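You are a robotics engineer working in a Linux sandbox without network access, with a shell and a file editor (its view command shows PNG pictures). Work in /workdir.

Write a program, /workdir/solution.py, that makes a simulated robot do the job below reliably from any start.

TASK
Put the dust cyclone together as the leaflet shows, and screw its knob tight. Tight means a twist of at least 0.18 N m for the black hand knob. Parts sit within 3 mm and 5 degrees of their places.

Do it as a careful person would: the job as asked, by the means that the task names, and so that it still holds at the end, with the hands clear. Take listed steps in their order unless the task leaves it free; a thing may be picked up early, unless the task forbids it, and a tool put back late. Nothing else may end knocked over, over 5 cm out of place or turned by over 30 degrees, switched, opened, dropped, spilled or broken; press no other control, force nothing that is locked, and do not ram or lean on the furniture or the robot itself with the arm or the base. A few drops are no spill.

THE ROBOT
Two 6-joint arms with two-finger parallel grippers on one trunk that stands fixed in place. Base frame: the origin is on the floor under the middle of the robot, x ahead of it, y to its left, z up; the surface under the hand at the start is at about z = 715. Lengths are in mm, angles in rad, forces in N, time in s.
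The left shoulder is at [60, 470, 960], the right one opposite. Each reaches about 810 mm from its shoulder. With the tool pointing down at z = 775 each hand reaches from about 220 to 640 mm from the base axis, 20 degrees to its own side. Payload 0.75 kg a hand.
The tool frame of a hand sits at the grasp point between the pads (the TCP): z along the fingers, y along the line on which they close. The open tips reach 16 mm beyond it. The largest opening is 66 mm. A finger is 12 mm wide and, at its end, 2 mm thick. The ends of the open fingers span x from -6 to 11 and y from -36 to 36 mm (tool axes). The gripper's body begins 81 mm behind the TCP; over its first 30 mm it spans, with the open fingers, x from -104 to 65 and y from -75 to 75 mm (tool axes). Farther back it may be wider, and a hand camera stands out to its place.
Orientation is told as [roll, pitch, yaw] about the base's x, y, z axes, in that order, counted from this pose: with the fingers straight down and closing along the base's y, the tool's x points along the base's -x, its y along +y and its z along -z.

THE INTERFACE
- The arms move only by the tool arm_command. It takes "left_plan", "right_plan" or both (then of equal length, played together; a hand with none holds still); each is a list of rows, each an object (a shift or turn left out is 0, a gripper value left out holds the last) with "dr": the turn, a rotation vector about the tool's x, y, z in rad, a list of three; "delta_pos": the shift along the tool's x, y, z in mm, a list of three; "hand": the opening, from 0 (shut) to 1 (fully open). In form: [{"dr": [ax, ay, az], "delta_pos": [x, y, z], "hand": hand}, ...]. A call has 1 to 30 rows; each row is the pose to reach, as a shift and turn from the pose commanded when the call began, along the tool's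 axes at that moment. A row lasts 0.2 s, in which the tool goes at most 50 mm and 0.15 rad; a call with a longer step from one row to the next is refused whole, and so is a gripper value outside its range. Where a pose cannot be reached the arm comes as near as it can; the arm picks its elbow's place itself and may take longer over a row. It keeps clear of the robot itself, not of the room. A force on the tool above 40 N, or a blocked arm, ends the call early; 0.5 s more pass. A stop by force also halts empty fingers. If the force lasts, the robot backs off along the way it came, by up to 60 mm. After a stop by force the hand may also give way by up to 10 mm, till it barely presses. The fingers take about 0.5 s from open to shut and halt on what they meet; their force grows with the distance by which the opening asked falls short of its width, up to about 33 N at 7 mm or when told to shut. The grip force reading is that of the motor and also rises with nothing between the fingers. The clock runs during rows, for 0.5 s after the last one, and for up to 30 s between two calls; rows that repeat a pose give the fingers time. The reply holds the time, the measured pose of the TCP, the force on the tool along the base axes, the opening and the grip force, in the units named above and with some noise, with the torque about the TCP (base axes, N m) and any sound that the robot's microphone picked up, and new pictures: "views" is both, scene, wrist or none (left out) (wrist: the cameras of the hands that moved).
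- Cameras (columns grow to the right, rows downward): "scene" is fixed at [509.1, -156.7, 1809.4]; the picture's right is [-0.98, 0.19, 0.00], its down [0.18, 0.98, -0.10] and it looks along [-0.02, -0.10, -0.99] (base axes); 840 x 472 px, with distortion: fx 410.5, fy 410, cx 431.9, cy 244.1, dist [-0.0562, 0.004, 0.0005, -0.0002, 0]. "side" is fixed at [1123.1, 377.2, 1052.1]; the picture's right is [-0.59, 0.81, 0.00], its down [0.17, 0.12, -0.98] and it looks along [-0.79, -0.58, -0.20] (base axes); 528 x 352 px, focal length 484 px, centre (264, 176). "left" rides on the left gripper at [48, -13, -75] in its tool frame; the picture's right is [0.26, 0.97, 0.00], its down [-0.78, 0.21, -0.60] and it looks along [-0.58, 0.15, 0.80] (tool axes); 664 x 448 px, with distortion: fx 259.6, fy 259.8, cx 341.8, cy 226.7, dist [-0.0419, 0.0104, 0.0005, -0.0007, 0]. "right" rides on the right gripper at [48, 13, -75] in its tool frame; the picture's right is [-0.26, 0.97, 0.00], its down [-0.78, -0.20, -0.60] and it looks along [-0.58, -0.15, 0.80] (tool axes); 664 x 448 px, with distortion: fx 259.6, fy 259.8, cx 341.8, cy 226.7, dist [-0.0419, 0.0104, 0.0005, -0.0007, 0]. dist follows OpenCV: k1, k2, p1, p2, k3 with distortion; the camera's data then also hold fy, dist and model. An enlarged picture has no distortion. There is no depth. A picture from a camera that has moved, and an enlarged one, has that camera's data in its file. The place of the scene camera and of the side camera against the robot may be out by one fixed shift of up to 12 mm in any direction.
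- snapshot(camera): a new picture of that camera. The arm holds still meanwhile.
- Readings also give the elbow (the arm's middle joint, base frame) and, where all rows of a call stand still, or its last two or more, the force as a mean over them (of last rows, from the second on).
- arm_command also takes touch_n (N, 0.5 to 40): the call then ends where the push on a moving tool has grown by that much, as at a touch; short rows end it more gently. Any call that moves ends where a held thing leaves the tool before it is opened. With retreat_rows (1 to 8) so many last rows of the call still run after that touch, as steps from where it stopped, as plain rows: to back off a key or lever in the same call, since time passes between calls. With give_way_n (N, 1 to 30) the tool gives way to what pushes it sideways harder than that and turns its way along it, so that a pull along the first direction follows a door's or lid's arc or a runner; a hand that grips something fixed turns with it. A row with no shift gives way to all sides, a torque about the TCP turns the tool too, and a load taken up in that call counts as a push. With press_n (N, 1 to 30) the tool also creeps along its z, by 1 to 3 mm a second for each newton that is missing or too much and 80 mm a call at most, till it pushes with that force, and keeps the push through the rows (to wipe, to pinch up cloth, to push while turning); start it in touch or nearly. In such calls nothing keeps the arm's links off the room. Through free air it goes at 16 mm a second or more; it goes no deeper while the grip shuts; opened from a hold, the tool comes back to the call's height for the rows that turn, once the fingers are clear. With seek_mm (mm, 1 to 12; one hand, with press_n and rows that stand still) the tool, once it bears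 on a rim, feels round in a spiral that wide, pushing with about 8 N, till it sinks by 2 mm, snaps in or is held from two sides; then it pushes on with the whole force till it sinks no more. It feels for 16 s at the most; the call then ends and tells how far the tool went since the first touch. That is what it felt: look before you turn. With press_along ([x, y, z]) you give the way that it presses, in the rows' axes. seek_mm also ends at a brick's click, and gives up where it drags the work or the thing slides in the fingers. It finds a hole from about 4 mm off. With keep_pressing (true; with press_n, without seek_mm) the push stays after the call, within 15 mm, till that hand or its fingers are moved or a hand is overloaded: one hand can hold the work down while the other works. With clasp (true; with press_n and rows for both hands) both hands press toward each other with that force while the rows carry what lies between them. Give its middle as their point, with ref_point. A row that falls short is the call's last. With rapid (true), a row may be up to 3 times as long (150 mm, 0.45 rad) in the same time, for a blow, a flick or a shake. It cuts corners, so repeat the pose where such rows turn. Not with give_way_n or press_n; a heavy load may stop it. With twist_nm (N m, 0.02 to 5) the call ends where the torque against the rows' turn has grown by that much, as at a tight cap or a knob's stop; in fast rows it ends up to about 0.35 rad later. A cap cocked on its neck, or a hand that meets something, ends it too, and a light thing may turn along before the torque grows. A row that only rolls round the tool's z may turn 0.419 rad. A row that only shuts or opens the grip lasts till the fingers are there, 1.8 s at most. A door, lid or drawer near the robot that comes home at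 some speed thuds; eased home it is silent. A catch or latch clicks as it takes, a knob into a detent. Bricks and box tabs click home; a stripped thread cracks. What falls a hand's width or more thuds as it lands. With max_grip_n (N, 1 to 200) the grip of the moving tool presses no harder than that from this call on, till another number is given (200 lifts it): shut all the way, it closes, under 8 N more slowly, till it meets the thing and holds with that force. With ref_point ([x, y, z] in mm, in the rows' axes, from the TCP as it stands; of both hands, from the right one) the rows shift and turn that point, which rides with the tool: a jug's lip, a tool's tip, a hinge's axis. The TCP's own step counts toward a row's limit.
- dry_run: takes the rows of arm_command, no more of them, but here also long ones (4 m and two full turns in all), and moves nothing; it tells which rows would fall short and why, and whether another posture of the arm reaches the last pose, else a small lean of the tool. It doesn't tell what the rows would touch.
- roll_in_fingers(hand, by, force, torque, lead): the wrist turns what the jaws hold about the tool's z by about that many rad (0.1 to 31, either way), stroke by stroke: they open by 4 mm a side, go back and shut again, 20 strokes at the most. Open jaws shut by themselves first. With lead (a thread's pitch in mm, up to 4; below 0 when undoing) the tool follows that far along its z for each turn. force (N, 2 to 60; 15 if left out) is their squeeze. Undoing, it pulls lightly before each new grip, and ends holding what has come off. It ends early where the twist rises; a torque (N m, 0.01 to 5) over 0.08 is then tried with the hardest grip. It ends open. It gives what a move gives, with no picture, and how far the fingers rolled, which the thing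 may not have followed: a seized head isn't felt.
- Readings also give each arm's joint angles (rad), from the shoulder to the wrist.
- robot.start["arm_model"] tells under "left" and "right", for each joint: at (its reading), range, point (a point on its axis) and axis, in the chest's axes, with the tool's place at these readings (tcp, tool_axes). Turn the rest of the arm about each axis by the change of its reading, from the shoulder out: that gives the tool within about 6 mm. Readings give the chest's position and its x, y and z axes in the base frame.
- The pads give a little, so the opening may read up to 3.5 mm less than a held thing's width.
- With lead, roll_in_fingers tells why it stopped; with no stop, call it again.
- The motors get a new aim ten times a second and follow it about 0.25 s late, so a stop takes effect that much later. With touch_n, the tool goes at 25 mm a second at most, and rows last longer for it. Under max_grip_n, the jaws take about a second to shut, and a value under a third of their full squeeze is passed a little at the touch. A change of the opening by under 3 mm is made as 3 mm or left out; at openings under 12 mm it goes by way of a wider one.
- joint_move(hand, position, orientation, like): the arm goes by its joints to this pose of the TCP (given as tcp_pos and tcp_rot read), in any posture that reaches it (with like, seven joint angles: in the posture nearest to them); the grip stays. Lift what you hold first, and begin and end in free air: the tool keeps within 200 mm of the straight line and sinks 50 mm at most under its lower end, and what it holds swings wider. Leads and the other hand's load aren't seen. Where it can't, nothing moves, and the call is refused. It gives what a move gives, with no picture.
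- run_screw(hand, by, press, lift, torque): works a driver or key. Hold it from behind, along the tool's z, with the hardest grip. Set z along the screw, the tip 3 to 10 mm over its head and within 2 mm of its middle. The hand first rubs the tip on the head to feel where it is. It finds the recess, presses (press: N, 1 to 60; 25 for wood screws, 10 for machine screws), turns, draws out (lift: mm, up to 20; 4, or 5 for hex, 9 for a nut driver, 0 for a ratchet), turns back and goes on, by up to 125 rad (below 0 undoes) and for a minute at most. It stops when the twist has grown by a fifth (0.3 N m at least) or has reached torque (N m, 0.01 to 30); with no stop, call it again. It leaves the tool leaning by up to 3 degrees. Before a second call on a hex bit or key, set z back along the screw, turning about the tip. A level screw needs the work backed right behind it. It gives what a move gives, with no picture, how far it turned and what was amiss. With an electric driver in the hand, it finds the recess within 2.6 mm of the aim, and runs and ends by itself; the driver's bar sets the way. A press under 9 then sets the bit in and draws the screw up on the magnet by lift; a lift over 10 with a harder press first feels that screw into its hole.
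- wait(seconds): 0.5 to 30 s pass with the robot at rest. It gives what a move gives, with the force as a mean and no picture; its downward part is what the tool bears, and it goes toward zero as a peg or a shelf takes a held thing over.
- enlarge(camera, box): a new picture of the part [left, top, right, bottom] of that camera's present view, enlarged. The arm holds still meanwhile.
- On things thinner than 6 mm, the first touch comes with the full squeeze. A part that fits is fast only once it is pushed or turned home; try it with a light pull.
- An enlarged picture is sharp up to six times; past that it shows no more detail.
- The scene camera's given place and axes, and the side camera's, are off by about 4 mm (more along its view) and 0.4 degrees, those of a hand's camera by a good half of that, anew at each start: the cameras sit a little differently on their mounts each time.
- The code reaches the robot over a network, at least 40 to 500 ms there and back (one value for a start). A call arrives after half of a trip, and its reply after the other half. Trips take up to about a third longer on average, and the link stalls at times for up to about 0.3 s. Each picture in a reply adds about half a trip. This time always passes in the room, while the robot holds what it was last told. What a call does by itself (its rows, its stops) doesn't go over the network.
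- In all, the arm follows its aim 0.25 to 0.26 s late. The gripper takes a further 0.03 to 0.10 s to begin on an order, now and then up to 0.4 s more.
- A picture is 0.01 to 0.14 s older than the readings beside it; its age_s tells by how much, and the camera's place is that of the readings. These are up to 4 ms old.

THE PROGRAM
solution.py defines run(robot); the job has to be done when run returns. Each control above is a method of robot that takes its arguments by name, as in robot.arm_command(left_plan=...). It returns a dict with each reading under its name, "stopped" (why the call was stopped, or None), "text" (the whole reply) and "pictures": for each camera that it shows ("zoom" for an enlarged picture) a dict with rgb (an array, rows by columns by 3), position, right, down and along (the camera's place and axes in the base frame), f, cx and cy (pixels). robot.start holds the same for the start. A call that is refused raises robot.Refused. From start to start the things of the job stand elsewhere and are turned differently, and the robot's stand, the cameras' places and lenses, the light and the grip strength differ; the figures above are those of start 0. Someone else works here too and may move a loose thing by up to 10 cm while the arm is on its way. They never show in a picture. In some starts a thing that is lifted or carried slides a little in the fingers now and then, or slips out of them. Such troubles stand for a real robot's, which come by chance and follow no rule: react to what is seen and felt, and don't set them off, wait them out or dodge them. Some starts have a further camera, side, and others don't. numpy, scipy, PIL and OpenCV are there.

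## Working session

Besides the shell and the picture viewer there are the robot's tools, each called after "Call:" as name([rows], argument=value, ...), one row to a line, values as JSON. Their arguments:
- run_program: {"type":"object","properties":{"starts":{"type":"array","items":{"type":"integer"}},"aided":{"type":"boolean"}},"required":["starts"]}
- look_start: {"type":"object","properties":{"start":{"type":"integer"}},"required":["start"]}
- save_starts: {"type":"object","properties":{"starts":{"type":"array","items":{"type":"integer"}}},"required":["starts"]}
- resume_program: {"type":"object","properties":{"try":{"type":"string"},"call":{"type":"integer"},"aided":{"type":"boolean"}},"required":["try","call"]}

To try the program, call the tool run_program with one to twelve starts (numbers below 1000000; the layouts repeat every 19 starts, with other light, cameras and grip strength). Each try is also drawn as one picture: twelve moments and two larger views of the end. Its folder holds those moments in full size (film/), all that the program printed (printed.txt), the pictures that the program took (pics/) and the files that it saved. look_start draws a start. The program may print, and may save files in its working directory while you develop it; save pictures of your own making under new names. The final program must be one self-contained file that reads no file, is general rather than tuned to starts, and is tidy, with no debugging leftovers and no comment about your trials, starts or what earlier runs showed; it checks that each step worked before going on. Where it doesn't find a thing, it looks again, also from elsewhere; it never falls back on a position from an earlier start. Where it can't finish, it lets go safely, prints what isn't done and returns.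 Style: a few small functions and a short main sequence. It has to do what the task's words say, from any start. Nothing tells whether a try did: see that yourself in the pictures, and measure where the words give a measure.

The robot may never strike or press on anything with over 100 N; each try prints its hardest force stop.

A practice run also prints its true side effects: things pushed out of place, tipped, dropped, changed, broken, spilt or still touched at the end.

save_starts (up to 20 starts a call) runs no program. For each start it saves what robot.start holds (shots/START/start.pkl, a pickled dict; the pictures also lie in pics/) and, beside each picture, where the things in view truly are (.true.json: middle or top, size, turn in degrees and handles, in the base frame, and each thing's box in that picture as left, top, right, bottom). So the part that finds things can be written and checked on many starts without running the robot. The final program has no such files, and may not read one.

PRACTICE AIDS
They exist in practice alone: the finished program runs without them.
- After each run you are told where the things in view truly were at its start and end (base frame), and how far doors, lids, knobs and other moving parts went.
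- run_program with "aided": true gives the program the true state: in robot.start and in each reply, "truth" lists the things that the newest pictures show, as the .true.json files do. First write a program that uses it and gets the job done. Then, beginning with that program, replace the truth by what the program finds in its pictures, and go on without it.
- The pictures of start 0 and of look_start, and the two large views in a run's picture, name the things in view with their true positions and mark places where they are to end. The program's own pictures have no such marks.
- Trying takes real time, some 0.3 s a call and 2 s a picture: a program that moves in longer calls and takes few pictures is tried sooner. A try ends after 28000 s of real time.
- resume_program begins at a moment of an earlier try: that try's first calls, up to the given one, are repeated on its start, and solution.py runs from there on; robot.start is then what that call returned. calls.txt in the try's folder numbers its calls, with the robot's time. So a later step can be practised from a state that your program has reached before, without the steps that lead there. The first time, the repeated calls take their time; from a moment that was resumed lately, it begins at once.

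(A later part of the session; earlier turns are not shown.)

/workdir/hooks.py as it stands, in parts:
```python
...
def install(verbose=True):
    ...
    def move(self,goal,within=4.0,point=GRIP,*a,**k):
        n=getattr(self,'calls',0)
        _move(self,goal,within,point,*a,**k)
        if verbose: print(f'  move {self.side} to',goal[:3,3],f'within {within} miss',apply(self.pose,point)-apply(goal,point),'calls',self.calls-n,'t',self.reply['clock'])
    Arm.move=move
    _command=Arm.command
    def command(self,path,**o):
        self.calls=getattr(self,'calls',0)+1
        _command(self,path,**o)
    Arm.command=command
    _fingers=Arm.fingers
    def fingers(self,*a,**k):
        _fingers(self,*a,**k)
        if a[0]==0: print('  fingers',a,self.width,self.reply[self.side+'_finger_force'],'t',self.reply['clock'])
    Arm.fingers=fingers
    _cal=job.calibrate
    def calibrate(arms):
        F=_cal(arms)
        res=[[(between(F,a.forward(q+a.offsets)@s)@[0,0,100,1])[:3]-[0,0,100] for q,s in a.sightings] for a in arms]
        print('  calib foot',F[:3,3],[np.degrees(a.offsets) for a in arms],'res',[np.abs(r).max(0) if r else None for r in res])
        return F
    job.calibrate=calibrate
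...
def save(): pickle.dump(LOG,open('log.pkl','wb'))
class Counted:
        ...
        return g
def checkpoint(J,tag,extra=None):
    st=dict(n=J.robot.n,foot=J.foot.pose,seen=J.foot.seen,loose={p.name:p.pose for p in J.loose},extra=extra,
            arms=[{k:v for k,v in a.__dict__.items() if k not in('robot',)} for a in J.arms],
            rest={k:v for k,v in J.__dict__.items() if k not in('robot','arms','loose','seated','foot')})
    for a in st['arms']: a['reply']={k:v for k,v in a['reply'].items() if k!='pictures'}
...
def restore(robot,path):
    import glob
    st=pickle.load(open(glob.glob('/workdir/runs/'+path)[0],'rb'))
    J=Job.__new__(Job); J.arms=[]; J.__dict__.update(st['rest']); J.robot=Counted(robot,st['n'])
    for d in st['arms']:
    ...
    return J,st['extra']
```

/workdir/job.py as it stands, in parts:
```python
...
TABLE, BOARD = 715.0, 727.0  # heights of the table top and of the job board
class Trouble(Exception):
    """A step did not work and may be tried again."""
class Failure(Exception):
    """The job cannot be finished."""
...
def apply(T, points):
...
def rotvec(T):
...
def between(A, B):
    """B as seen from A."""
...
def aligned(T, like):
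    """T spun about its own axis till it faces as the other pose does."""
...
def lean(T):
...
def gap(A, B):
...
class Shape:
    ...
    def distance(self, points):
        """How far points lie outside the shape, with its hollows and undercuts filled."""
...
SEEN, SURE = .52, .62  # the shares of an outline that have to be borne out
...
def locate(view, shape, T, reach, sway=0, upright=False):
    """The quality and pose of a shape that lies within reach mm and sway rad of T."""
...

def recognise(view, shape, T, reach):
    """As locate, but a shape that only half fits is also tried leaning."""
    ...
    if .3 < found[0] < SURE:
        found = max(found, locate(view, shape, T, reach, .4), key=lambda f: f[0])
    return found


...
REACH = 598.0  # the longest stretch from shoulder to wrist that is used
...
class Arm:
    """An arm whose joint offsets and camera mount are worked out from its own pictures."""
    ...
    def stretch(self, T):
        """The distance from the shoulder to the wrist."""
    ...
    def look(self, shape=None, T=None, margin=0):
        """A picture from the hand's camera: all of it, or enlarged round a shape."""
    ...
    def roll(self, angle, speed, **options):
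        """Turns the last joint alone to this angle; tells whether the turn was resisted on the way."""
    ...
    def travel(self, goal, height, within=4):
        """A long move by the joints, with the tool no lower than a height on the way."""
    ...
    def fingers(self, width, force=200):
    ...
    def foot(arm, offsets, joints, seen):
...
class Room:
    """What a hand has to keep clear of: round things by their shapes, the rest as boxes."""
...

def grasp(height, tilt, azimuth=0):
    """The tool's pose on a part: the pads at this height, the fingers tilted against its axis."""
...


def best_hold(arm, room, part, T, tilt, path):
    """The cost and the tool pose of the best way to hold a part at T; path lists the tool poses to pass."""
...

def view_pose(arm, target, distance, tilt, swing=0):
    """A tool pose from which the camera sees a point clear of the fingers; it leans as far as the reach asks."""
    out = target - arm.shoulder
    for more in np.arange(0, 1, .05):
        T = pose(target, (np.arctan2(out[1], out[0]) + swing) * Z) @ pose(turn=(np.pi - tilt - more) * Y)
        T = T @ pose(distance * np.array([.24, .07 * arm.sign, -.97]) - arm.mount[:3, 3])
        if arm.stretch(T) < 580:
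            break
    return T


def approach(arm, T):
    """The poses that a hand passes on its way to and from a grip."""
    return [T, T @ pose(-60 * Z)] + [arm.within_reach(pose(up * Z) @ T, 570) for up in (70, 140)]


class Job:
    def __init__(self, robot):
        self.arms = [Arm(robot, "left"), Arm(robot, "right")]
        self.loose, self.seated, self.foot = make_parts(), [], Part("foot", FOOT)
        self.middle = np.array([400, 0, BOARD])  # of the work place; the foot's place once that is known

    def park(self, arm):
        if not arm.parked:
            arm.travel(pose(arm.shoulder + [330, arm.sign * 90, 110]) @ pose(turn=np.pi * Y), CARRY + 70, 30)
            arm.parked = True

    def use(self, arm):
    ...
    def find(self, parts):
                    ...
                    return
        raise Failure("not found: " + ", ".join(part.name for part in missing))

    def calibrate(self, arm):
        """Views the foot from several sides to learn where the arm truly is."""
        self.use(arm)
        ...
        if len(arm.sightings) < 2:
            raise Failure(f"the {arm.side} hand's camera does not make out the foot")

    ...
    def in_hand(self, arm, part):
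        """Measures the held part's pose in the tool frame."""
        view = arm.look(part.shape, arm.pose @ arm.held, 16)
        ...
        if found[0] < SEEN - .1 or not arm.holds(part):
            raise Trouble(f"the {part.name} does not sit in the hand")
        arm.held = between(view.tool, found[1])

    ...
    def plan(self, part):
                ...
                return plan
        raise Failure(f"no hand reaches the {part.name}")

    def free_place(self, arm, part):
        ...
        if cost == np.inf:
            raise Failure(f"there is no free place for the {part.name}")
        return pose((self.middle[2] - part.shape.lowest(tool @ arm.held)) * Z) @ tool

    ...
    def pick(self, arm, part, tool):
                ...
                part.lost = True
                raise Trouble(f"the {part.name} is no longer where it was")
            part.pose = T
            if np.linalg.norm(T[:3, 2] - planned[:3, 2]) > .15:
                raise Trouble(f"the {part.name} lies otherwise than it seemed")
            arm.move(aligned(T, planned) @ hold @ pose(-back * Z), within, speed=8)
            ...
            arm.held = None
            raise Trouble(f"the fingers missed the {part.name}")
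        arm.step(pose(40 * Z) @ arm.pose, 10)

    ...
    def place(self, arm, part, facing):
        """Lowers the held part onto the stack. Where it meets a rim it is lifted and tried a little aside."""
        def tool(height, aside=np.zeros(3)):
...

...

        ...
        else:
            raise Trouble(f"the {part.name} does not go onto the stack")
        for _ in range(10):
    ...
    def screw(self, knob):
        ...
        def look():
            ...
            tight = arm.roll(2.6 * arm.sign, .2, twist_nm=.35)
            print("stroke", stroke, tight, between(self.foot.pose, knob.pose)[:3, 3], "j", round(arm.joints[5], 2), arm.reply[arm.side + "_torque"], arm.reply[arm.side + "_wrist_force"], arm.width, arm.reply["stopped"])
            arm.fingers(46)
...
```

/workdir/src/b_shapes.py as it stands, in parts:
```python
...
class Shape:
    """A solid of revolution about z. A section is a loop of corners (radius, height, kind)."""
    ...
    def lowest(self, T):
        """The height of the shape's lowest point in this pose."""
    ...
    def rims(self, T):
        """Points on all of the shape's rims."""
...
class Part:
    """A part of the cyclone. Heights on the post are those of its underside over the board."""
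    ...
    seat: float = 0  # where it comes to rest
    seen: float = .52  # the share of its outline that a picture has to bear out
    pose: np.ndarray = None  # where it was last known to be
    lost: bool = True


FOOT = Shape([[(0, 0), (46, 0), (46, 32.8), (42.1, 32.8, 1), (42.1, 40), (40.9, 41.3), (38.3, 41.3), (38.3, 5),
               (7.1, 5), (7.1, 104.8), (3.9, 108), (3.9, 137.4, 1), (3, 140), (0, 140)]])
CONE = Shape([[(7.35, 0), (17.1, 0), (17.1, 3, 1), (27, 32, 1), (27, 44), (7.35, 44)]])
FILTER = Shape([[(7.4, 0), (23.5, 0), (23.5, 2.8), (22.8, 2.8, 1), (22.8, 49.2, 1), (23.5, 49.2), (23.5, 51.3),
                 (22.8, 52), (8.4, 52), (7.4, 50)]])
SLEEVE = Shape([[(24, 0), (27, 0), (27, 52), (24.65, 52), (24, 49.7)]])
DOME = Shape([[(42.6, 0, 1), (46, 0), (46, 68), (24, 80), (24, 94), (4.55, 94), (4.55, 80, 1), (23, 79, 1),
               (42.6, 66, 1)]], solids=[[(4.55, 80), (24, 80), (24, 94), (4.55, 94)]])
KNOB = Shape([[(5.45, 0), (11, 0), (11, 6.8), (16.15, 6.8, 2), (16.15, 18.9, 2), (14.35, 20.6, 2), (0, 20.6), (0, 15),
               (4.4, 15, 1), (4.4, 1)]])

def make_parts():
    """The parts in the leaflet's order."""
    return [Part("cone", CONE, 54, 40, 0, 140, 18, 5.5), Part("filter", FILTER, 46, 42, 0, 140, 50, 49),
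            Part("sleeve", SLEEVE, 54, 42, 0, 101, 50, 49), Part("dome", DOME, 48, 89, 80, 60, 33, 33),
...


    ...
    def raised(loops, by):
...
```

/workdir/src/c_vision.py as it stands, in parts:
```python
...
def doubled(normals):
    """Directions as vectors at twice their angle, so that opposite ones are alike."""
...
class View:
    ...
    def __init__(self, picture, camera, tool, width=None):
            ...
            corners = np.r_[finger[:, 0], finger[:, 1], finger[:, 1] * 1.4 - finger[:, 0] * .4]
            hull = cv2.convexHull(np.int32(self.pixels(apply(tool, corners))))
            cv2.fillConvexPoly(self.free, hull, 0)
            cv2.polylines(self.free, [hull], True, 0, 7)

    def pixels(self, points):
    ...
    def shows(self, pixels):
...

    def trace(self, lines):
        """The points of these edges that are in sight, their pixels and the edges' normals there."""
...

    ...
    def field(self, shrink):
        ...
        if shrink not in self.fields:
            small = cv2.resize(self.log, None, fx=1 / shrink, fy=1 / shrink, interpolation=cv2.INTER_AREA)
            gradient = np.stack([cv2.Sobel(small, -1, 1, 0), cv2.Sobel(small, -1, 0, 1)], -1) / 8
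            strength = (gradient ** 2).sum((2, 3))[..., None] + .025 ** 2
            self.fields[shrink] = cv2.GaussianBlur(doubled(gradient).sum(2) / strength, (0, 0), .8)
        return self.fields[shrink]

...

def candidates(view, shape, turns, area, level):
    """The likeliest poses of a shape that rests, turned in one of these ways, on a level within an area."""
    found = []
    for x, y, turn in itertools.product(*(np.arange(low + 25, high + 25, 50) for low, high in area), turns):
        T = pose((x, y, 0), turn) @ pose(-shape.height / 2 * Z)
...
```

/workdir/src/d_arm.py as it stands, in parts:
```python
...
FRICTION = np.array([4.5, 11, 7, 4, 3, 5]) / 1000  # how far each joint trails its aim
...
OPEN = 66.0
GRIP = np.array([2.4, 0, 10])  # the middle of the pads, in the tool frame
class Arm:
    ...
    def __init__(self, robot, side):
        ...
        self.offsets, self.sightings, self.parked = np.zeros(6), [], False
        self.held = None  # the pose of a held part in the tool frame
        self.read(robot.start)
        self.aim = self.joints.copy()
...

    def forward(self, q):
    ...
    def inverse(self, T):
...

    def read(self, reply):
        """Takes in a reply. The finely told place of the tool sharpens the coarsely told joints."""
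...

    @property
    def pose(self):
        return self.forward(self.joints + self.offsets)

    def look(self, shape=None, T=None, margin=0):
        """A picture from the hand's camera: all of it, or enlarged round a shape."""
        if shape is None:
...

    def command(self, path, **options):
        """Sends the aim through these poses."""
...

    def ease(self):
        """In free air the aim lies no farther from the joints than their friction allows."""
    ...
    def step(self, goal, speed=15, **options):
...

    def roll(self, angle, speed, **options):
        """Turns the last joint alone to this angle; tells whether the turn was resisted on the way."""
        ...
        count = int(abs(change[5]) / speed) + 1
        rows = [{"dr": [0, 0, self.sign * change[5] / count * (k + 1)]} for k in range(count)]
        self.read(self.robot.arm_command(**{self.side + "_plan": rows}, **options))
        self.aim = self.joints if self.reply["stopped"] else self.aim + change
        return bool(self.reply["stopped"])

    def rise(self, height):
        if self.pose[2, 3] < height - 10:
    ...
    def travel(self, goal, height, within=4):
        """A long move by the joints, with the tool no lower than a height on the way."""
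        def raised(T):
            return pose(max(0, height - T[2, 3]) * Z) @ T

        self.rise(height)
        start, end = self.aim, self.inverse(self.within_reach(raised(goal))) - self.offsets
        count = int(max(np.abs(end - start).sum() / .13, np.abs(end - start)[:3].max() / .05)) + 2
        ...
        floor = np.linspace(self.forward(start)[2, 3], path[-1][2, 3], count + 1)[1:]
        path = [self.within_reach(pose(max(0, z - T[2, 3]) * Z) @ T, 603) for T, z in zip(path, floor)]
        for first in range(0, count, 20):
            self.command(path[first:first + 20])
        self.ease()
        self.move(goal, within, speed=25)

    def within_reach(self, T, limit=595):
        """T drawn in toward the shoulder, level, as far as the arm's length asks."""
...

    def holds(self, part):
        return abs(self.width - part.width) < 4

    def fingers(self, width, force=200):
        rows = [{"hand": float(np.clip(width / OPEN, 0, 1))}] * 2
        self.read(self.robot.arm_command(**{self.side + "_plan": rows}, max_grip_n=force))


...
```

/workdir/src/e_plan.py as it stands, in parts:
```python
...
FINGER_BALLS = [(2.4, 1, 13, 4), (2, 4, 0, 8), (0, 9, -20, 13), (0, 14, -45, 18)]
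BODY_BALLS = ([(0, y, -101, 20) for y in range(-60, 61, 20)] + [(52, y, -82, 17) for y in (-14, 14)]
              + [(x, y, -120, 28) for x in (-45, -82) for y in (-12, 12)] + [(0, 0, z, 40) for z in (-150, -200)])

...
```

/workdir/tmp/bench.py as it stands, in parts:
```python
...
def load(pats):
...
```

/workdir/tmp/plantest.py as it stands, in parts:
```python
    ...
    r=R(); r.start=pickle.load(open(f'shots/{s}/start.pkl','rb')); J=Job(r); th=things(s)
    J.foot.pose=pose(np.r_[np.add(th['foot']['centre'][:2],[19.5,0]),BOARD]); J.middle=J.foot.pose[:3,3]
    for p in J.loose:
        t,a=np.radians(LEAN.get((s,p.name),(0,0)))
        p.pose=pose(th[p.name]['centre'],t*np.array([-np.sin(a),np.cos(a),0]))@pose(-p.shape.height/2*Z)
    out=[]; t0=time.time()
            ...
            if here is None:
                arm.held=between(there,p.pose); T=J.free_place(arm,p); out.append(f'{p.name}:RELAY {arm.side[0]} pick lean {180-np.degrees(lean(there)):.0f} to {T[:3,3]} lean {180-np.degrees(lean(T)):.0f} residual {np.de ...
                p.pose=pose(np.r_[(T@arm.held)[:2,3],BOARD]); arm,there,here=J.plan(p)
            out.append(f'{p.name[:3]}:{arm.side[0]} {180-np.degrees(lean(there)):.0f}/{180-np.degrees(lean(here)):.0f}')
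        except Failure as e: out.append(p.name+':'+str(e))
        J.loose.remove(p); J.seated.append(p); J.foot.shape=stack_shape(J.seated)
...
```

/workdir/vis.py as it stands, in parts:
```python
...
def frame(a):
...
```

View /workdir/tmp/a.png

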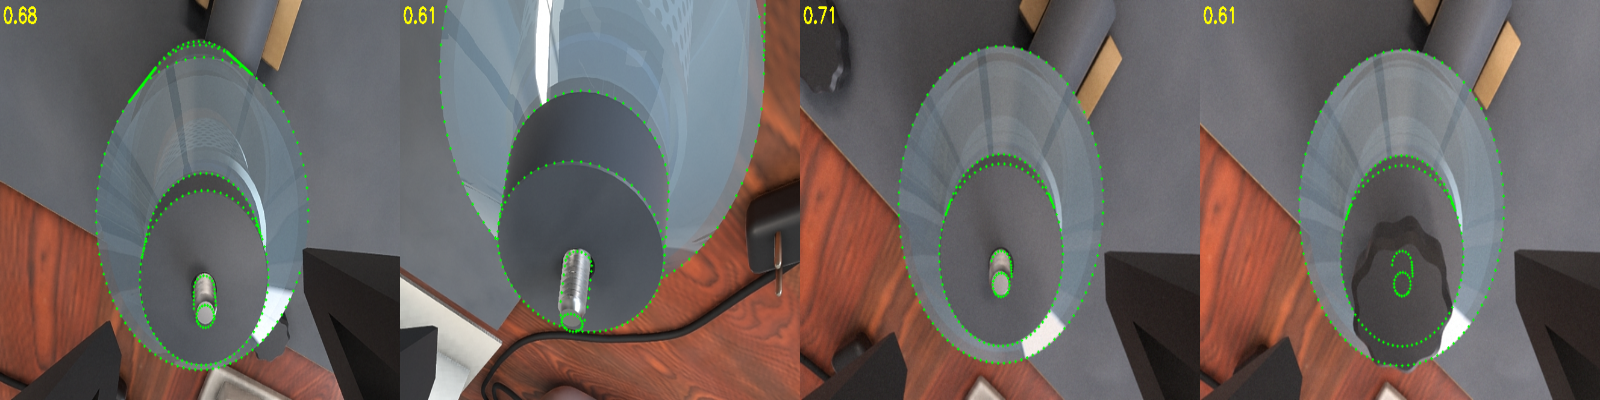

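```bash
cd /workdir && cp -r src src_old2 && python3 - <<'E'
def edit(p,*pairs):
    s=open(p).read()
    for a,b in pairs:
        if isinstance(a,tuple):
            i=s.index(a[0]); j=s.index(a[1],i) if a[1] else len(s); s=s[:i]+b+s[j:]
        else:
            assert s.count(a)==1,(p,a,s.count(a)); s=s.replace(a,b)
    open(p,'w').write(s)
open('ed.py','w').write('''def edit(p,*pairs):
    p='/workdir/src/'+p; s=open(p).read()
    for a,b in pairs:
        if isinstance(a,tuple):
            i=s.index(a[0]); j=s.index(a[1],i) if a[1] else len(s); s=s[:i]+b+s[j:]
        else:
            assert s.count(a)==1,(p,a,s.count(a)); s=s.replace(a,b)
    open(p,'w').write(s)
''')
edit('src/b_shapes.py',
 ('''    seen: float = .52  # the share of its outline that a picture has to bear out
''','''    rests: tuple = ()  # the tilts, in degrees, at which it can lie when fallen over
'''),
 ('''    lost: bool = True
''','''    lost: bool = True
    seated: bool = False
'''),
 (('\n\ndef make_parts',None),'''
CLOSED = Shape([[(0, 0), (46, 0), (46, 33), (46, 101), (24, 113), (24, 127), (3.9, 127), (3.9, 137.4, 1), (3, 140),
                 (0, 140)]])  # the foot with the dome on it


def make_parts():
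    """The parts in the leaflet's order."""
    return [Part("cone", CONE, 54, 40, 0, 140, 18, 5.5, (78, 180)),
            Part("filter", FILTER, 46, 42, 0, 140, 50, 49, (90,)),
            Part("sleeve", SLEEVE, 54, 42, 0, 101, 50, 49, (90,)),
            Part("dome", DOME, 48, 89, 80, 60, 33, 33, (90, 130, 180)),
            Part("knob", KNOB, 33, 14, 0, 140, 134, 135, (49, 90, 180))]


def stack_shape(parts):
    """The foot with these parts seated on it."""
    if any(part.shape is DOME for part in parts):
        return CLOSED
    return Shape(FOOT.sections + [s + part.seat * Y for part in parts for s in part.shape.sections])
'''))
edit('src/c_vision.py',
 ('''            hull = cv2.convexHull(np.int32(self.pixels(apply(tool, corners))))
            cv2.fillConvexPoly(self.free, hull, 0)
            cv2.polylines(self.free, [hull], True, 0, 7)
''','''            self.hide(apply(tool, corners))

    def hide(self, points):
        """Leaves out the part of the picture that a thing with these corners covers."""
        hull = cv2.convexHull(np.int32(np.clip(self.pixels(points), -5000, 5000)))
        cv2.fillConvexPoly(self.free, hull, 0)
        cv2.polylines(self.free, [hull], True, 0, 7)
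        self.fields.clear()
'''),
 ('''    def trace(self''','''    def share(self, shape, T):
        """How much of a shape is in sight."""
        return self.shows(self.pixels(shape.rims(T))).mean()

    def trace(self'''),
 ('''            small = cv2.resize(self.log, None, fx=1 / shrink, fy=1 / shrink, interpolation=cv2.INTER_AREA)
''','''            small, free = (cv2.resize(image, None, fx=1 / shrink, fy=1 / shrink, interpolation=cv2.INTER_AREA)
                           for image in (self.log, self.free))
'''),
 ('''cv2.GaussianBlur(doubled(gradient).sum(2) / strength, (0, 0), .8)''','''cv2.GaussianBlur(doubled(gradient).sum(2) / strength, (0, 0), .8) * free[..., None]'''),
 (('\n\n\ndef candidates',None),'''

def candidates(view, shape, tilts, area, level):
    """The likeliest poses of a shape that rests, at one of these tilts, on a level within an area."""
    turns = [tilt * np.array([np.cos(a), np.sin(a), 0]) for tilt in np.radians(tilts)
             for a in np.linspace(0, 2 * np.pi, int(15 * np.sin(tilt) + 1.5), False)]
    found = []
    for x, y, turn in itertools.product(*(np.arange(low + 25, high + 25, 50) for low, high in area), turns):
        T = pose((x, y, 0), turn) @ pose(-shape.height / 2 * Z)
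        T = pose((level - shape.lowest(T)) * Z) @ T
        if view.share(shape, T) > .5:
            found.append(search(view, shape, T, 30))
    found = sorted(found, key=lambda f: -f[0])[:30]
    best = []
    for _, T in sorted((search(view, shape, T, 10) for _, T in found), key=lambda f: -f[0]):
        if view.share(shape, T) > .7 and all(gap(T, other) > 20 for other in best):
            best.append(T)
    return best[:4]

'''))
edit('src/d_arm.py',
 ('''        self.held = None  # the pose of a held part in the tool frame
''','''        self.part = self.held = None  # a held part and its pose in the tool frame
'''),
 (('    def command(self','    def ease'),'''    def send(self, rows, **options):
        self.read(self.robot.arm_command(**{self.side + "_plan": rows}, **options))

    def command(self, path, speed):
        """Sends the aim through these poses, by at most speed mm a row."""
        poses = [self.forward(self.aim)]
        for end in path:
            start = poses[-1]
            shift, turn = end[:3, 3] - start[:3, 3], rotvec(between(start, end))
            count = int(max(np.linalg.norm(shift) / speed, np.linalg.norm(turn) / .14)) + 1
            poses += [pose(shift * s) @ start @ pose(turn=turn * s) for s in np.arange(1, count + 1) / count]
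        for first in range(0, len(poses) - 1, 20):
            steps = [between(poses[first], T) for T in poses[first + 1:first + 21]]
            self.send([{"delta_pos": T[:3, 3].tolist(), "dr": rotvec(T).tolist()} for T in steps])
            if self.reply["stopped"]:
                self.aim = self.joints
                raise Trouble(f"the {self.side} arm was {self.reply['stopped']}")
        self.aim = self.joints + np.clip(self.inverse(path[-1]) - self.joints, -1.3 * FRICTION, 1.3 * FRICTION)

'''),
 (('    def ease','    def roll'),'''    def step(self, goal, speed=15):
        """One straight move, with the aim put ahead by each joint's friction."""
        change = self.inverse(goal) - self.joints - self.offsets
        change = (change + FRICTION * np.sign(change)) * (np.abs(change) > .0015)
        self.command([self.forward(self.joints + change)], speed)

    def move(self, goal, within=4.0, point=GRIP, speed=15, tries=8):
        """Moves till a point of the tool is at its goal, and tells how far off it is; the height counts half."""
        for _ in range(tries):
            self.step(goal, speed)
            miss = np.linalg.norm((apply(self.pose, point) - apply(goal, point)) * [1, 1, .5])
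            if miss < within:
                break
        return miss

'''),
 ('''        rows = [{"dr": [0, 0, self.sign * change[5] / count * (k + 1)]} for k in range(count)]
        self.read(self.robot.arm_command(**{self.side + "_plan": rows}, **options))
''','''        self.send([{"dr": [0, 0, self.sign * change[5] / count * (k + 1)]} for k in range(count)], **options)
'''),
 ('''    def rise(self''','''    @property
    def twist(self):
        """The torque that the last joint gives about the fingers, with its friction."""
        return -self.pose[:3, 2] @ self.reply[self.side + "_torque"]

    def rise(self'''),
 ('''        path = [self.within_reach(pose(max(0, z - T[2, 3]) * Z) @ T, 603) for T, z in zip(path, floor)]
        for first in range(0, count, 20):
            self.command(path[first:first + 20])
        self.ease()
''','''        self.command([self.within_reach(raised(T, z), 603) for T, z in zip(path, floor)], 48)
'''),
 ('''        def raised(T):
            return pose(max(0, height - T[2, 3]) * Z) @ T
''','''        def raised(T, z):
            return pose(max(0, z - T[2, 3]) * Z) @ T
'''),
 ('self.within_reach(raised(goal))','self.within_reach(raised(goal, height))'),
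 ('''        rows = [{"hand": float(np.clip(width / OPEN, 0, 1))}] * 2
        self.read(self.robot.arm_command(**{self.side + "_plan": rows}, max_grip_n=force))
''','''        self.send([{"hand": float(np.clip(width / OPEN, 0, 1))}] * 2, max_grip_n=force)
'''),
 ('''    def holds(self, part):
        return abs(self.width - part.width) < 4
''','''    def holds(self):
        return self.part is not None and abs(self.width - self.part.width) < 4
'''))
edit('src/e_plan.py',
 ('''BODY_BALLS = ([(0, y, -101, 20) for y in range(-60, 61, 20)] + [(52, y, -82, 17) for y in (-14, 14)]
''','''BODY_BALLS = ([(x, y, z, 4) for x in (-17, 0, 17) for y in np.linspace(-72, 72, 9) for z in (-84, -104)]
              + [(0, y, -105, 26) for y in (-30, 0, 30)] + [(52, y, -82, 17) for y in (-14, 14)]
'''))
E
sed -n 60,140p src/d_arm.py
```

```text
        """Takes in a reply. The finely told place of the tool sharpens the coarsely told joints."""
        q = np.delete(reply[self.side + "_joint angles"], 2)
        J, miss = self.levers(q, np.zeros(3)), reply[self.side + "_tcp_pos"] - self.forward(q)[:3, 3]
        self.joints = q + J.T @ np.linalg.solve(J @ J.T + 250 ** 2 * np.eye(3), miss)
        self.width, self.reply = reply[self.side + "_width"], reply

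    @property
    def pose(self):
        return self.forward(self.joints + self.offsets)

    def look(self, shape=None, T=None, margin=0):
        """A picture from the hand's camera: all of it, or enlarged round a shape."""
        if shape is None:
            picture = self.robot.snapshot(camera=self.side)["pictures"][self.side]
        else:
            points = shape.rims(between(self.pose @ self.mount, T))
            depth = max(points[:, 2].mean(), 50)
            pixels, pad = project(self.lens, points), margin * self.lens["f"] / depth
            size = np.array(self.lens["rgb"].shape[1::-1])
            low = np.clip(pixels.min(0) - pad, 0, size - 60)
            high = np.clip(pixels.max(0) + pad, low + 60, size)
            picture = self.robot.enlarge(camera=self.side, box=[int(v) for v in (*low, *high)])["pictures"]["zoom"]
            picture = reduced(picture, min(1, 4 * depth / picture["f"]))
        self.joints = self.inverse(camera_pose(picture) @ np.linalg.inv(self.stated_mount))
        return View(picture, self.pose @ self.mount, self.pose, self.width)

    def send(self, rows, **options):
        self.read(self.robot.arm_command(**{self.side + "_plan": rows}, **options))

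    def command(self, path, speed):
        """Sends the aim through these poses, by at most speed mm a row."""
        poses = [self.forward(self.aim)]
        for end in path:
            start = poses[-1]
            shift, turn = end[:3, 3] - start[:3, 3], rotvec(between(start, end))
            count = int(max(np.linalg.norm(shift) / speed, np.linalg.norm(turn) / .14)) + 1
            poses += [pose(shift * s) @ start @ pose(turn=turn * s) for s in np.arange(1, count + 1) / count]
        for first in range(0, len(poses) - 1, 20):
            steps = [between(poses[first], T) for T in poses[first + 1:first + 21]]
            self.send([{"delta_pos": T[:3, 3].tolist(), "dr": rotvec(T).tolist()} for T in steps])
            if self.reply["stopped"]:
                self.aim = self.joints
                raise Trouble(f"the {self.side} arm was {self.reply['stopped']}")
        self.aim = self.joints + np.clip(self.inverse(path[-1]) - self.joints, -1.3 * FRICTION, 1.3 * FRICTION)

    def step(self, goal, speed=15):
        """One straight move, with the aim put ahead by each joint's friction."""
        change = self.inverse(goal) - self.joints - self.offsets
        change = (change + FRICTION * np.sign(change)) * (np.abs(change) > .0015)
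        self.command([self.forward(self.joints + change)], speed)

    def move(self, goal, within=4.0, point=GRIP, speed=15, tries=8):
        """Moves till a point of the tool is at its goal, and tells how far off it is; the height counts half."""
        for _ in range(tries):
            self.step(goal, speed)
            miss = np.linalg.norm((apply(self.pose, point) - apply(goal, point)) * [1, 1, .5])
            if miss < within:
                break
        return miss

    def roll(self, angle, speed, **options):
        """Turns the last joint alone to this angle; tells whether the turn was resisted on the way."""
        change = (angle - self.aim[5]) * np.eye(6)[5]
        count = int(abs(change[5]) / speed) + 1
        self.send([{"dr": [0, 0, self.sign * change[5] / count * (k + 1)]} for k in range(count)], **options)
        self.aim = self.joints if self.reply["stopped"] else self.aim + change
        return bool(self.reply["stopped"])

    @property
    def twist(self):
        """The torque that the last joint gives about the fingers, with its friction."""
        return -self.pose[:3, 2] @ self.reply[self.side + "_torque"]

    def rise(self, height):
        if self.pose[2, 3] < height - 10:
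            self.move(self.within_reach(pose((height - self.pose[2, 3]) * Z) @ self.pose), 15, speed=20)

    def travel(self, goal, height, within=4):
        """A long move by the joints, with the tool no lower than a height on the way."""
        def raised(T, z):
            return pose(max(0, z - T[2, 3]) * Z) @ T
```

```bash
cd /workdir && cat > src/f_job.py <<'E'


# ---------------------------------------------------------------- the job

CARRY = BOARD + 185  # the height at which a part's underside, or an empty hand, travels
LOOKOUTS = [(-60, -110), (30, -110), (-60, 130), (30, 130), (-130, 230), (90, 230), (90, -40), (-130, -170)]
TWIST = .3  # N m to which the knob is tightened, well over the .18 that is asked
STROKE = 2.6  # how far the wrist rolls to either side


class Job:
    def __init__(self, robot):
        self.arms = [Arm(robot, "left"), Arm(robot, "right")]
        self.arm = self.arms[0]  # the one at work
        self.parts, self.foot = make_parts(), Part("foot", FOOT)
        self.middle = np.array([400, 0, BOARD])  # of the work place; the foot's place once that is known

    def park(self, arm):
        if not arm.parked:
            arm.travel(pose(arm.shoulder + [330, arm.sign * 90, 110], np.pi * Y), CARRY + 70, 30)
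            arm.parked = True

    def use(self, arm):
        """Sets an arm to work, with the other one out of its way."""
        self.park(self.arms[arm is self.arms[0]])
        self.arm, arm.parked = arm, False
        return arm

    def things(self, without=None):
        """The shapes and poses of all that is known to stand about."""
        return [(p.shape, p.pose) for p in [self.foot] + self.parts if not (p.lost or p.seated or p is without)]

    # finding things

    def look_down(self, place, swing):
        """A wide view of a place from the arm on that side, with the known things left out."""
        arm = self.use(self.arms[int(place[1] < self.middle[1])])
        target = self.middle + np.clip(place - self.middle, [-130, -170, 0], [90, 230, 0])
        tilt = np.clip((target[0] - 300) / 380 - .24, -.3, .3)
        arm.travel(view_pose(arm, target, 380, tilt, swing * arm.sign), CARRY, 30)
        view = arm.look()
        for shape, T in self.things():
            view.hide(shape.rims(T))
        return view

    def spot(self, view, part, tilts):
        """Takes a part as found if it shows in this wide view and an enlarged one bears it out."""
        x, y, level = self.middle
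        slack = 11 if self.arm.sightings else 46
        for T in candidates(view, part.shape, tilts, [(x - 190, x + 140), (y - 300, y + 360)], level):
            close = self.arm.look(part.shape, T, 20)
            quality, T = recognise(close, part.shape, T, 12, .1 if part is self.foot else .4)
            if quality > SEEN and view.share(part.shape, T) > .7 and abs(part.shape.lowest(T) - level + 6) < slack:
                part.pose, part.lost = T, False
                view.hide(part.shape.rims(T))
                return

    def find(self, parts):
        """Looks for lost parts from one place after another. At first they are taken to be standing."""
        near = [part.pose[:3, 3] for part in parts if part.pose is not None]
        places = [self.middle + [x, y, 0] for x, y in LOOKOUTS]
        looks = [(place, -.5, False) for place in places[:4] if not near]
        looks += [(place, swing, True) for swing in (-.5, .2) for place in near + places]
        for place, swing, fallen in looks:
            if any(part.lost for part in parts):
                view = self.look_down(place, swing)
                for part in filter(lambda p: p.lost, parts):
                    self.spot(view, part, (0, *part.rests) if fallen else (0,))
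        if any(part.lost for part in parts):
            raise Failure("not found: " + ", ".join(part.name for part in parts if part.lost))

    def calibrate(self, arm):
        """Views the foot from several sides to learn where the arm truly is."""
        for tilt, swing in ((.15, 0), (.45, .6), (.45, -.6), (0, 0), (.3, .3), (.3, -.3)):
            if len(arm.sightings) < 4:
                self.use(arm).travel(view_pose(arm, apply(self.foot.pose, 60 * Z), 260, tilt, swing), CARRY + 10, 15)
                reach, sway = (20, .04) if arm.sightings else (55, .1)
                quality, T = locate(arm.look(FOOT, self.foot.pose, reach + 5), FOOT, self.foot.pose, reach, sway)
                if quality > SEEN:
                    arm.sightings.append((arm.joints, between(arm.pose, T)))
                    self.foot.pose = calibrate(self.arms)
                    self.middle = self.foot.pose[:3, 3]
        if len(arm.sightings) < 3:
            self.foot.lost = True
            raise Trouble(f"the {arm.side} hand's camera does not make out the foot")

    def survey(self):
        self.find([self.foot])
        for arm in self.arms[::-1]:
            self.calibrate(arm)
        self.find(self.parts)
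        return True

    def sight(self, part, reach):
        """Takes a thing's pose anew as the arm sees it in its present posture, which cancels the arm's errors."""
        view = self.arm.look(part.shape, part.pose, reach + 8)
        if part is self.foot:
            quality, T = locate(view, part.shape, pose(part.pose[:3, 3]), reach, upright=True)
        else:
            quality, T = recognise(view, part.shape, part.pose, reach)
        if quality < SEEN - .1:
            part.lost = True
            raise Trouble(f"the {part.name} is no longer where it was")
        part.pose = T

    def in_hand(self):
        """Measures the held part's pose in the tool frame."""
        arm, part = self.arm, self.arm.part
        view = arm.look(part.shape, arm.pose @ arm.held, 16)
        found = locate(view, part.shape, view.tool @ arm.held, 4)
        if found[0] < SURE:
            found = max(found, locate(view, part.shape, view.tool @ arm.held, 14, .3), key=lambda f: f[0])
        if found[0] < SEEN - .1 or not arm.holds():
            raise Trouble(f"the {part.name} does not sit in the hand")
        arm.held = between(view.tool, found[1])

    def over_foot(self, part):
        return np.hypot(*apply(between(self.foot.pose, part.pose), part.shape.height / 2 * Z)[:2]) < 50

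    def is_seated(self, part):
        """Looks at the stack, if need be from two places. A part that sits askew on it gets that pose."""
        arm, seat = self.arm, self.foot.pose @ pose(part.seat * Z)
        for again in (False, True):
            if again:
                arm.travel(view_pose(arm, apply(self.foot.pose, 90 * Z), 220, .3), CARRY + 10, 15)
            view = arm.look(stack_shape([part]), self.foot.pose, 25)
            quality, part.pose = locate(view, part.shape, seat, 8)
            x, y, z = between(seat, part.pose)[:3, 3]
            if quality > SEEN - .05 and np.hypot(x, y) < 9 and -10 < z < 3.5 and lean(part.pose) < .07:
                part.lost = False
                return True
        quality, part.pose = max((recognise(view, part.shape, pose(up * Z) @ seat, 25) for up in range(0, 110, 22)),
                                 key=lambda f: f[0])
        part.lost = quality < SEEN
        return False

    # planning

    def plan(self, part):
        """The arm for a part and its tool poses at the pick and on the post. The last is None if the part has to be
        stood up and gripped anew first."""
        room, direct, by_stages = Room(self.middle, self.things(part)), [], []
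        seat = self.foot.pose @ pose(part.release * Z)
        for arm, tilt in itertools.product(self.arms, np.radians([5, -5, 15, 25, *range(-140, 150, 10)])):
            cost, there = best_hold(arm, room, part, part.pose, tilt, lambda T: approach(arm, T))
            by_stages.append((cost + (tilt / .5 - .2) ** 2, arm, there, None))
            if -.55 < tilt < .72:
                more, here = best_hold(arm, room, part, seat, tilt, lambda T: [T, pose((150 - part.release) * Z) @ T])
                direct.append((cost + more + (tilt / .3) ** 2, arm, there, here))
        for plans, limit in ((direct, 12), (by_stages, np.inf)):
            cost, *plan = min(plans, key=lambda p: p[0])
            if cost < limit:
                return plan
        part.lost = True
        raise Trouble(f"no hand reaches the {part.name}")

    def free_place(self):
        """A tool pose that puts the held part on a free place of the board, as near upright as it can."""
        arm, part = self.arm, self.arm.part
        room, plans = Room(self.middle, self.things()), []
        tilt = np.arctan2(-arm.held[0, 2], -arm.held[2, 2])
        for x, y in itertools.product((-105, -65, -25, 15), (-215, -165, -115, 115, 165, 215)):
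            T = pose(self.middle + [x, y, 0])
            space = min(shape.distance(between(S, T)[:3, 3] + 10 * Z) for shape, S in room.things) - part.shape.radius
            for slant in np.unique(np.clip(tilt, [-1, -.85, -.6], [1, .85, .6])) if space > 15 else ():
                cost, tool = best_hold(arm, room, part, T, slant, lambda S: approach(arm, S))
                plans.append((cost + 10 * abs(tilt - slant) + 30 / space + np.exp((250 - T[0, 3]) / 15), tool))
        cost, tool = min(plans, key=lambda p: p[0], default=(np.inf, None))
        if cost == np.inf:
            raise Failure(f"there is no free place for the {part.name}")
        return pose((self.middle[2] - part.shape.lowest(tool @ arm.held)) * Z) @ tool

    # handling

    def pick(self, part, tool):
        arm, planned, hold = self.arm, part.pose, between(part.pose, tool)
        arm.travel(tool @ pose(-60 * Z), CARRY)
        arm.fingers(part.width + 16)
        for reach, back, within in ((15, 26, 2), (5, 0, 1.5)):
            self.sight(part, reach)
            if np.linalg.norm(part.pose[:3, 2] - planned[:3, 2]) > .15:
                raise Trouble(f"the {part.name} lies otherwise than it seemed")
            if arm.move(aligned(part.pose, planned) @ hold @ pose(-back * Z), within, speed=8, tries=4) > 6:
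                raise Trouble(f"the hand does not get to the {part.name}")
        arm.fingers(0)
        arm.part, arm.held, part.lost = part, between(arm.pose, part.pose), True
        if not arm.holds():
            raise Trouble(f"the fingers missed the {part.name}")
        arm.step(pose(40 * Z) @ arm.pose, 10)
        self.in_hand()

    def release(self, rise):
        arm = self.arm
        arm.fingers(arm.part.width + 9)
        arm.part.pose, arm.part = arm.pose @ arm.held, None
        arm.step(arm.within_reach(pose(rise * Z) @ arm.pose, REACH + 2), 10)

    def set_down(self):
        arm, part, tool = self.arm, self.arm.part, self.free_place()
        arm.travel(pose(25 * Z) @ tool, CARRY + part.shape.height + 10)
        self.in_hand()
        tool = pose((self.middle[2] - part.shape.lowest(tool @ arm.held)) * Z) @ tool
        arm.move(pose(6 * Z) @ tool, 2, speed=6, tries=3)
        arm.step(pose(-1 * Z) @ tool, 3)
        self.release(50)
        part.lost = lean(part.pose) > .1

    def place(self, facing):
        """Lowers the held part onto the stack. Where it meets a rim it is lifted and tried a little aside."""
        arm, part = self.arm, self.arm.part

        def tool(height, aside=np.zeros(3)):
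            return aligned(self.foot.pose @ pose(height * Z + aside), facing @ arm.held) @ np.linalg.inv(arm.held)

        def mouth():
            return apply(between(self.foot.pose, arm.pose @ arm.held), part.mouth * Z) - part.mouth * Z

        arm.travel(arm.within_reach(tool(165), REACH), tool(CARRY - BOARD)[2, 3])
        self.in_hand()
        stray = np.zeros(3)
        for k in range(12):
            aside = .55 * np.sqrt(max(k - 1, 0)) * np.array([np.cos(2.4 * k), np.sin(2.4 * k), 0])
            arm.move(tool(part.narrow + 5, aside - stray), .8, apply(arm.held, part.mouth * Z), 8, 10)
            arm.step(tool(part.narrow - 6, aside - stray), 3)
            landed = mouth()
            if landed[2] > part.narrow - 4:
                arm.step(tool(part.narrow - 7, aside), 3)
            self.in_hand()
            print("peck", k, aside, landed, mouth())  # DEBUG
            if mouth()[2] < part.narrow - 3:
                break
            stray += .5 * (landed - aside) * [1, 1, 0]
        else:
            raise Trouble(f"the {part.name} does not go onto the stack")
        for _ in range(7):
            if mouth()[2] > part.release + 2.5:
                arm.step(tool(max(mouth()[2] - 25, part.release), aside), 6)
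        print("end", mouth())  # DEBUG
        self.release(max(25, 150 - part.release - part.grip))

    def let_go(self):
        """Puts down what the hand still holds after a mishap, and draws the open hand up."""
        arm = self.arm
        if arm.holds():
            arm.rise(arm.pose[2, 3] + self.middle[2] + 165 - arm.part.shape.lowest(arm.pose @ arm.held))
            self.set_down()
        elif arm.part:
            self.release(0)
        if arm.width < OPEN - 5:
            arm.fingers(OPEN)
        arm.rise(CARRY)

    def install(self, part):
        """Tells whether a part is in its seat; if it is not, takes it a step on its way there."""
        part.seated = self.over_foot(part) and self.is_seated(part)
        self.foot.shape = stack_shape([p for p in self.parts if p.seated])
        if part.seated:
            return True
        self.find([self.foot])
        self.find([part])
        arm, there, here = self.plan(part)
        print(part.name, arm.side, np.degrees([lean(part.pose), np.pi - lean(there), np.pi - lean(here) if here is not None else -1]))  # DEBUG
        self.use(arm)
        if here is not None and not self.over_foot(part):
            arm.travel(pose((max(part.narrow + 5, 160 - part.grip) - part.release) * Z) @ here, CARRY)
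            self.sight(self.foot, 10)
        self.pick(part, there)
        if here is None:
            self.set_down()
        else:
            self.place(here)
        return False

    # screwing

    def straddle(self, knob):
        """Sets the open fingers about the knob, with the wrist's last joint on its axis; gives that tool pose."""
        arm = self.use(min(self.arms, key=lambda a: np.linalg.norm(a.shoulder - self.middle)))
        arm.travel(from_above(arm, apply(self.foot.pose, 142 * Z)) @ pose(-35 * Z), CARRY)
        self.sight(self.foot, 10)
        arm.fingers(knob.width + 13)
        places = []
        for angle in (np.pi / 2, -np.pi / 2):  # seen from opposite sides, the camera's error cancels
            arm.roll(angle)
            self.sight(knob, 10)
            places.append(knob.pose[:2, 3])
        return from_above(arm, np.r_[np.mean(places, 0), self.foot.pose[2, 3] + 142])

    def tighten(self, friction):
        """Turns the knob on in small steps with the hardest grip; tells whether it came to bear the twist."""
        self.arm.roll(-1)
        self.arm.fingers(0)
        for angle in np.arange(-.95, 1, .05):
            self.arm.roll(angle)
            print("  twist", round(angle, 2), round(self.arm.twist, 2), self.arm.width)  # DEBUG
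            if self.arm.twist > friction + TWIST:
                return True
        return False

    def screw(self, knob):
        """Turns the knob down stroke by stroke; tells whether it is tight and lies on the dome."""
        tool, arm, frictions = self.straddle(knob), self.arm, []
        print("lean", 180 - np.degrees(lean(tool)))  # DEBUG
        for _ in range(12):
            arm.roll(-STROKE)
            frictions.append(-arm.twist)
            if gap(arm.pose, tool) > 1.5:
                arm.move(aligned(tool, arm.pose), 1, np.zeros(3), tries=4)
            self.sight(knob, 8)
            arm.fingers(0, 20)
            resisted = arm.roll(STROKE, .2, twist_nm=.25)
            print("stroke", resisted, between(self.foot.pose, knob.pose)[:3, 3], np.degrees(lean(knob.pose)).round(1), "j", round(arm.joints[5], 2), round(arm.twist, 2), round(frictions[-1], 2), arm.reply[arm.side + "_wrist_force"], arm.width)  # DEBUG
            arm.fingers(knob.width + 13)
            tight = resisted and self.tighten(np.mean(frictions))
            if resisted:
                arm.fingers(knob.width + 13)
            if tight:
                self.sight(knob, 8)
                print("knob at", between(self.foot.pose, knob.pose)[:3, 3])  # DEBUG
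                return between(self.foot.pose, knob.pose)[2, 3] < 130
        return False

    def fasten(self, knob):
        return self.install(knob) and self.screw(knob)

    def persist(self, step, *arguments):
        """Repeats a step, each time with a free hand, till it reports success."""
        for _ in range(14):
            try:
                self.let_go()
                if step(*arguments):
                    return
            except Trouble as trouble:
                print(f"Trying again: {trouble}.")
        raise Failure("too many attempts")

    def withdraw(self):
        self.let_go()
        for arm in self.arms:
            self.park(arm)
        return True
E
python3 - <<'E'
import sys; sys.path.insert(0,'/workdir')
from ed import edit
edit('e_plan.py',('''def grasp(height''','''def view_pose(arm, target, distance, tilt, swing=0):
    """A tool pose from which the camera sees a point clear of the fingers; it leans as far as the reach asks."""
    out = target - arm.shoulder
    for more in np.arange(0, 1, .05):
        T = pose(target, (np.arctan2(out[1], out[0]) + swing) * Z) @ pose(turn=(np.pi - tilt - more) * Y)
        T = T @ pose(distance * np.array([.24, .07 * arm.sign, -.97]) - arm.mount[:3, 3])
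        if arm.stretch(T) < 580:
            break
    return T


def from_above(arm, point):
    """The tool pose, as near upright as the reach allows, whose axis meets a point at the depth of the pads."""
    out = point - arm.shoulder
    for tilt in np.arange(0, .5, .005):
        T = pose(point, np.arctan2(out[1], out[0]) * Z) @ pose(turn=(np.pi - tilt) * Y) @ pose(-GRIP * Z)
        if arm.stretch(T) < REACH + 2:
            break
    return T


def approach(arm, T):
    """The poses that a hand passes on its way to and from a grip."""
    return [T, T @ pose(-60 * Z)] + [arm.within_reach(pose(up * Z) @ T, 570) for up in (70, 140)]


def grasp(height'''))
edit('c_vision.py',('def recognise(view, shape, T, reach):','def recognise(view, shape, T, reach, sway=.4):'),('locate(view, shape, T, reach, .4)','locate(view, shape, T, reach, sway)'))
edit('b_shapes.py',('(78, 180))','(25, 78, 180))'),('50, 49, (90,)),\n            Part("sleeve"','50, 49, (25, 90)),\n            Part("sleeve"'),('50, 49, (90,))','50, 49, (25, 90))'),('(90, 130, 180)','(20, 90, 130, 180)'),('(49, 90, 180)','(20, 49, 90, 180)'))
edit('d_arm.py',(('    def roll(self','    @property\n    def twist'),'''    def roll(self, angle, speed=.4, **options):
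        """Turns the last joint alone to this angle about the fingers; tells whether it was resisted on the way."""
        change = angle - self.sign * self.aim[5]
        count = int(abs(change) / speed) + 1
        self.send([{"dr": [0, 0, change * (k + 1) / count]} for k in range(count)], **options)
        self.aim = self.joints if self.reply["stopped"] else np.r_[self.aim[:5], self.sign * angle]
        return bool(self.reply["stopped"])

'''))
E
cat > dev.py <<'E'
import sys,os,time,traceback; sys.path.insert(0,'/workdir')
import hooks
from job import *
CP=None
def run(robot):
    sys.stdout=open('out.txt','w',buffering=1)
    hooks.install()
    try:
        if CP: J=hooks.restore(robot,CP)
        else:
            R=hooks.Counted(robot); J=Job(R); J.robot=R
            J.persist(J.survey)
        for p in J.parts[:4]:
            if not p.seated: J.persist(J.install,p)
        J.persist(J.fasten,J.parts[4])
        J.persist(J.withdraw)
        print('DONE')
    except Exception as e:
        traceback.print_exc(file=sys.stdout); print(repr(e),file=sys.__stdout__)
    finally: hooks.save()
E
python3 - <<'E'
s=open('/workdir/hooks.py').read()
s=s[:s.index('def checkpoint')]+'''NCP=[0]
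def shape_name(s): return next((k for k in 'FOOT CONE FILTER SLEEVE DOME KNOB CLOSED'.split() if s is getattr(job,k)),None)
class Pk(pickle.Pickler):
    def persistent_id(self,o):
        if isinstance(o,Counted): return 'robot'
        if isinstance(o,Shape): return shape_name(o)
def checkpoint(J,tag):
    n=J.robot.n
    for a in J.arms: a.reply={k:v for k,v in a.reply.items() if k!='pictures'}
    Pk(open(f'cp_{n}.pkl','wb')).dump((n,J)); print('CHECKPOINT',tag,'call',n,'t',max(a.reply['clock'] for a in J.arms))
def restore(robot,path):
    import glob
    R=Counted(robot)
    class Up(pickle.Unpickler):
        def persistent_load(self,k): return R if k=='robot' else getattr(job,k)
    R.n,J=Up(open(glob.glob('/workdir/runs/'+path)[0],'rb')).load()
    for p,f in zip(J.parts,make_parts()):
        for k in 'width grip mouth narrow release seat rests'.split(): setattr(p,k,getattr(f,k))
    return J
'''
s=s.replace("    _cal=job.calibrate\n","""    _let=Job.let_go
    def let_go(self):
        checkpoint(self,''); _let(self)
    Job.let_go=let_go
    _cal=job.calibrate
""")
s=s.replace("        _move(self,goal,within,point,*a,**k)\n","        r=_move(self,goal,within,point,*a,**k)\n").replace("'t',self.reply['clock'])\n    Arm.move=move","'t',self.reply['clock'])\n        return r\n    Arm.move=move")
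s=s.replace("def command(self,path,**o):","def command(self,*a,**o):").replace("_command(self,path,**o)","_command(self,*a,**o)")
open('/workdir/hooks.py','w').write(s)
E
cat > mk.py <<'E'
"usage: mk.py [run call]  -> writes solution.py as a dev driver"
import sys,subprocess,glob
subprocess.run(['python3','/workdir/build.py'])
s=open('/workdir/dev.py').read()
if len(sys.argv)>1:
    cp=f'{sys.argv[1]}/cp_{sys.argv[2]}.pkl'; assert glob.glob('/workdir/runs/'+cp)
    s=s.replace("CP=None",f"CP={cp!r}")
open('/workdir/solution.py','w').write(s)
E
cat > sm.sh <<'E'
#!/bin/bash
for d in /workdir/runs/$1*; do echo "== $(basename $d)"; grep -v '^  ' $d/out.txt | sed 's/CHECKPOINT  call/@/' | cut -c1-${2:-170} | awk '/^@/{printf "%s ",$0; next}{print}'; done
E
chmod +x sm.sh; python3 mk.py && python3 -m pyflakes job.py 2>&1 | head; sed -i 's/J.loose/J.parts/g' tmp/plantest.py; python3 - <<'E'
s=open('/workdir/tmp/plantest.py').read()
s=s.replace("J.middle=J.foot.pose[:3,3]","J.middle=J.foot.pose[:3,3]; J.foot.lost=False").replace("        p.pose=pose(th","        p.lost=False; p.pose=pose(th")
s=s.replace("arm.held=between(there,p.pose); T=J.free_place(arm,p)","J.arm=arm; arm.part=p; p.lost=True; arm.held=between(there,p.pose); T=J.free_place()").replace("except Failure","except (Failure,Trouble)").replace("J.parts.remove(p); J.seated.append(p); J.foot.shape=stack_shape(J.seated)","p.seated=True; J.foot.shape=stack_shape([q for q in J.parts if q.seated])")
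open('/workdir/tmp/plantest.py','w').write(s)
E
python3 tmp/plantest.py
```

```text
python3.13: No module named pyflakes
0 ['con:r 15/15', 'fil:l 5/5', 'sle:l 20/20', 'dom:r 20/20', 'kno:l 5/5'] 6.2
1 ['con:l 10/10', 'fil:l 10/10', 'sle:l 15/15', 'dom:r 20/20', 'kno:l 5/5'] 6.5
2 ['con:l 15/15', 'fil:l 15/15', 'sle:r 20/20', 'dom:r 10/10', 'kno:l 15/15'] 6.0
3 ['con:l 20/20', 'fil:l 20/20', 'sle:r 10/10', 'dom:r 10/10', 'kno:r 0/0'] 6.2
4 ['con:r 5/5', 'fil:l 40/40', 'sle:r 0/0', 'dom:r 5/5', 'kno:r 15/15'] 6.4
5 ['con:l 5/5', 'fil:l 30/30', 'sle:r 20/20', 'dom:r 10/10', 'kno:l 5/5'] 6.2
6 ['con:l 15/15', 'fil:l 15/15', 'sle:r 25/25', 'dom:r 30/30', 'kno:l 15/15'] 6.5
7 ['con:l 0/0', 'fil:l 0/0', 'sle:r 20/20', 'dom:r 15/15', 'kno:l 0/0'] 6.3
8 ['con:r 15/15', 'fil:r 5/5', 'sle:r 0/0', 'dom:r 10/10', 'kno:l 30/30'] 6.2
9 ['cone:RELAY l pick lean 29 to [452. 200. 775.] lean 50 residual 0 q[  17.   54.   74.   46.   81. -133.]', 'con:l 25/25', 'fil:l 25/25', 'sle:r 15/15', 'dom:r 20/20', 'kno:l 20/20'] 8.7
10 ['con:l 40/40', 'fil:r 20/20', 'sle:r 5/5', 'dom:r 0/0', 'kno:l 40/40'] 6.7
11 ['con:l 7/30', 'fil:l 15/15', 'sle:r 10/10', 'dom:r 15/15', 'kno:l 15/15'] 6.4
12 ['con:r 10/10', 'fil:l 25/25', 'sle:r 15/15', 'dom:r 5/5', 'kno:l 25/25'] 6.7
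13 ['con:l 53/20', 'fil:l 20/20', 'sle:r 0/0', 'dom:r 5/5', 'kno:l 15/15'] 6.0
14 ['con:l 25/25', 'fil:l 0/25', 'sle:r 0/0', 'dom:r 10/10', 'kno:l 25/25'] 6.4
15 ['con:r 10/10', 'fil:l 15/15', 'sle:r 0/0', 'dom:r 10/10', 'kno:r 15/15'] 6.0
16 ['con:r 30/30', 'fil:l 30/30', 'sle:r 10/10', 'dom:r 10/10', 'knob:RELAY l pick lean 10 to [491. 152. 752.] lean 57 residual 43 q[  18.   60.   72.   63.   70. -127.]', 'kno:l 30/30'] 8.1
17 ['con:l 10/10', 'fil:l 10/10', 'sle:r 5/5', 'dom:r 10/10', 'kno:l 10/10'] 6.3
18 ['con:l 10/10', 'fil:l 5/5', 'sle:l 5/5', 'dom:r 20/20', 'knob:RELAY l pick lean 52 to [442. 251. 749.] lean 57 residual 3 q[   9.   54.   85.   54.   77. -142.]', 'kno:l 5/5'] 8.3
```

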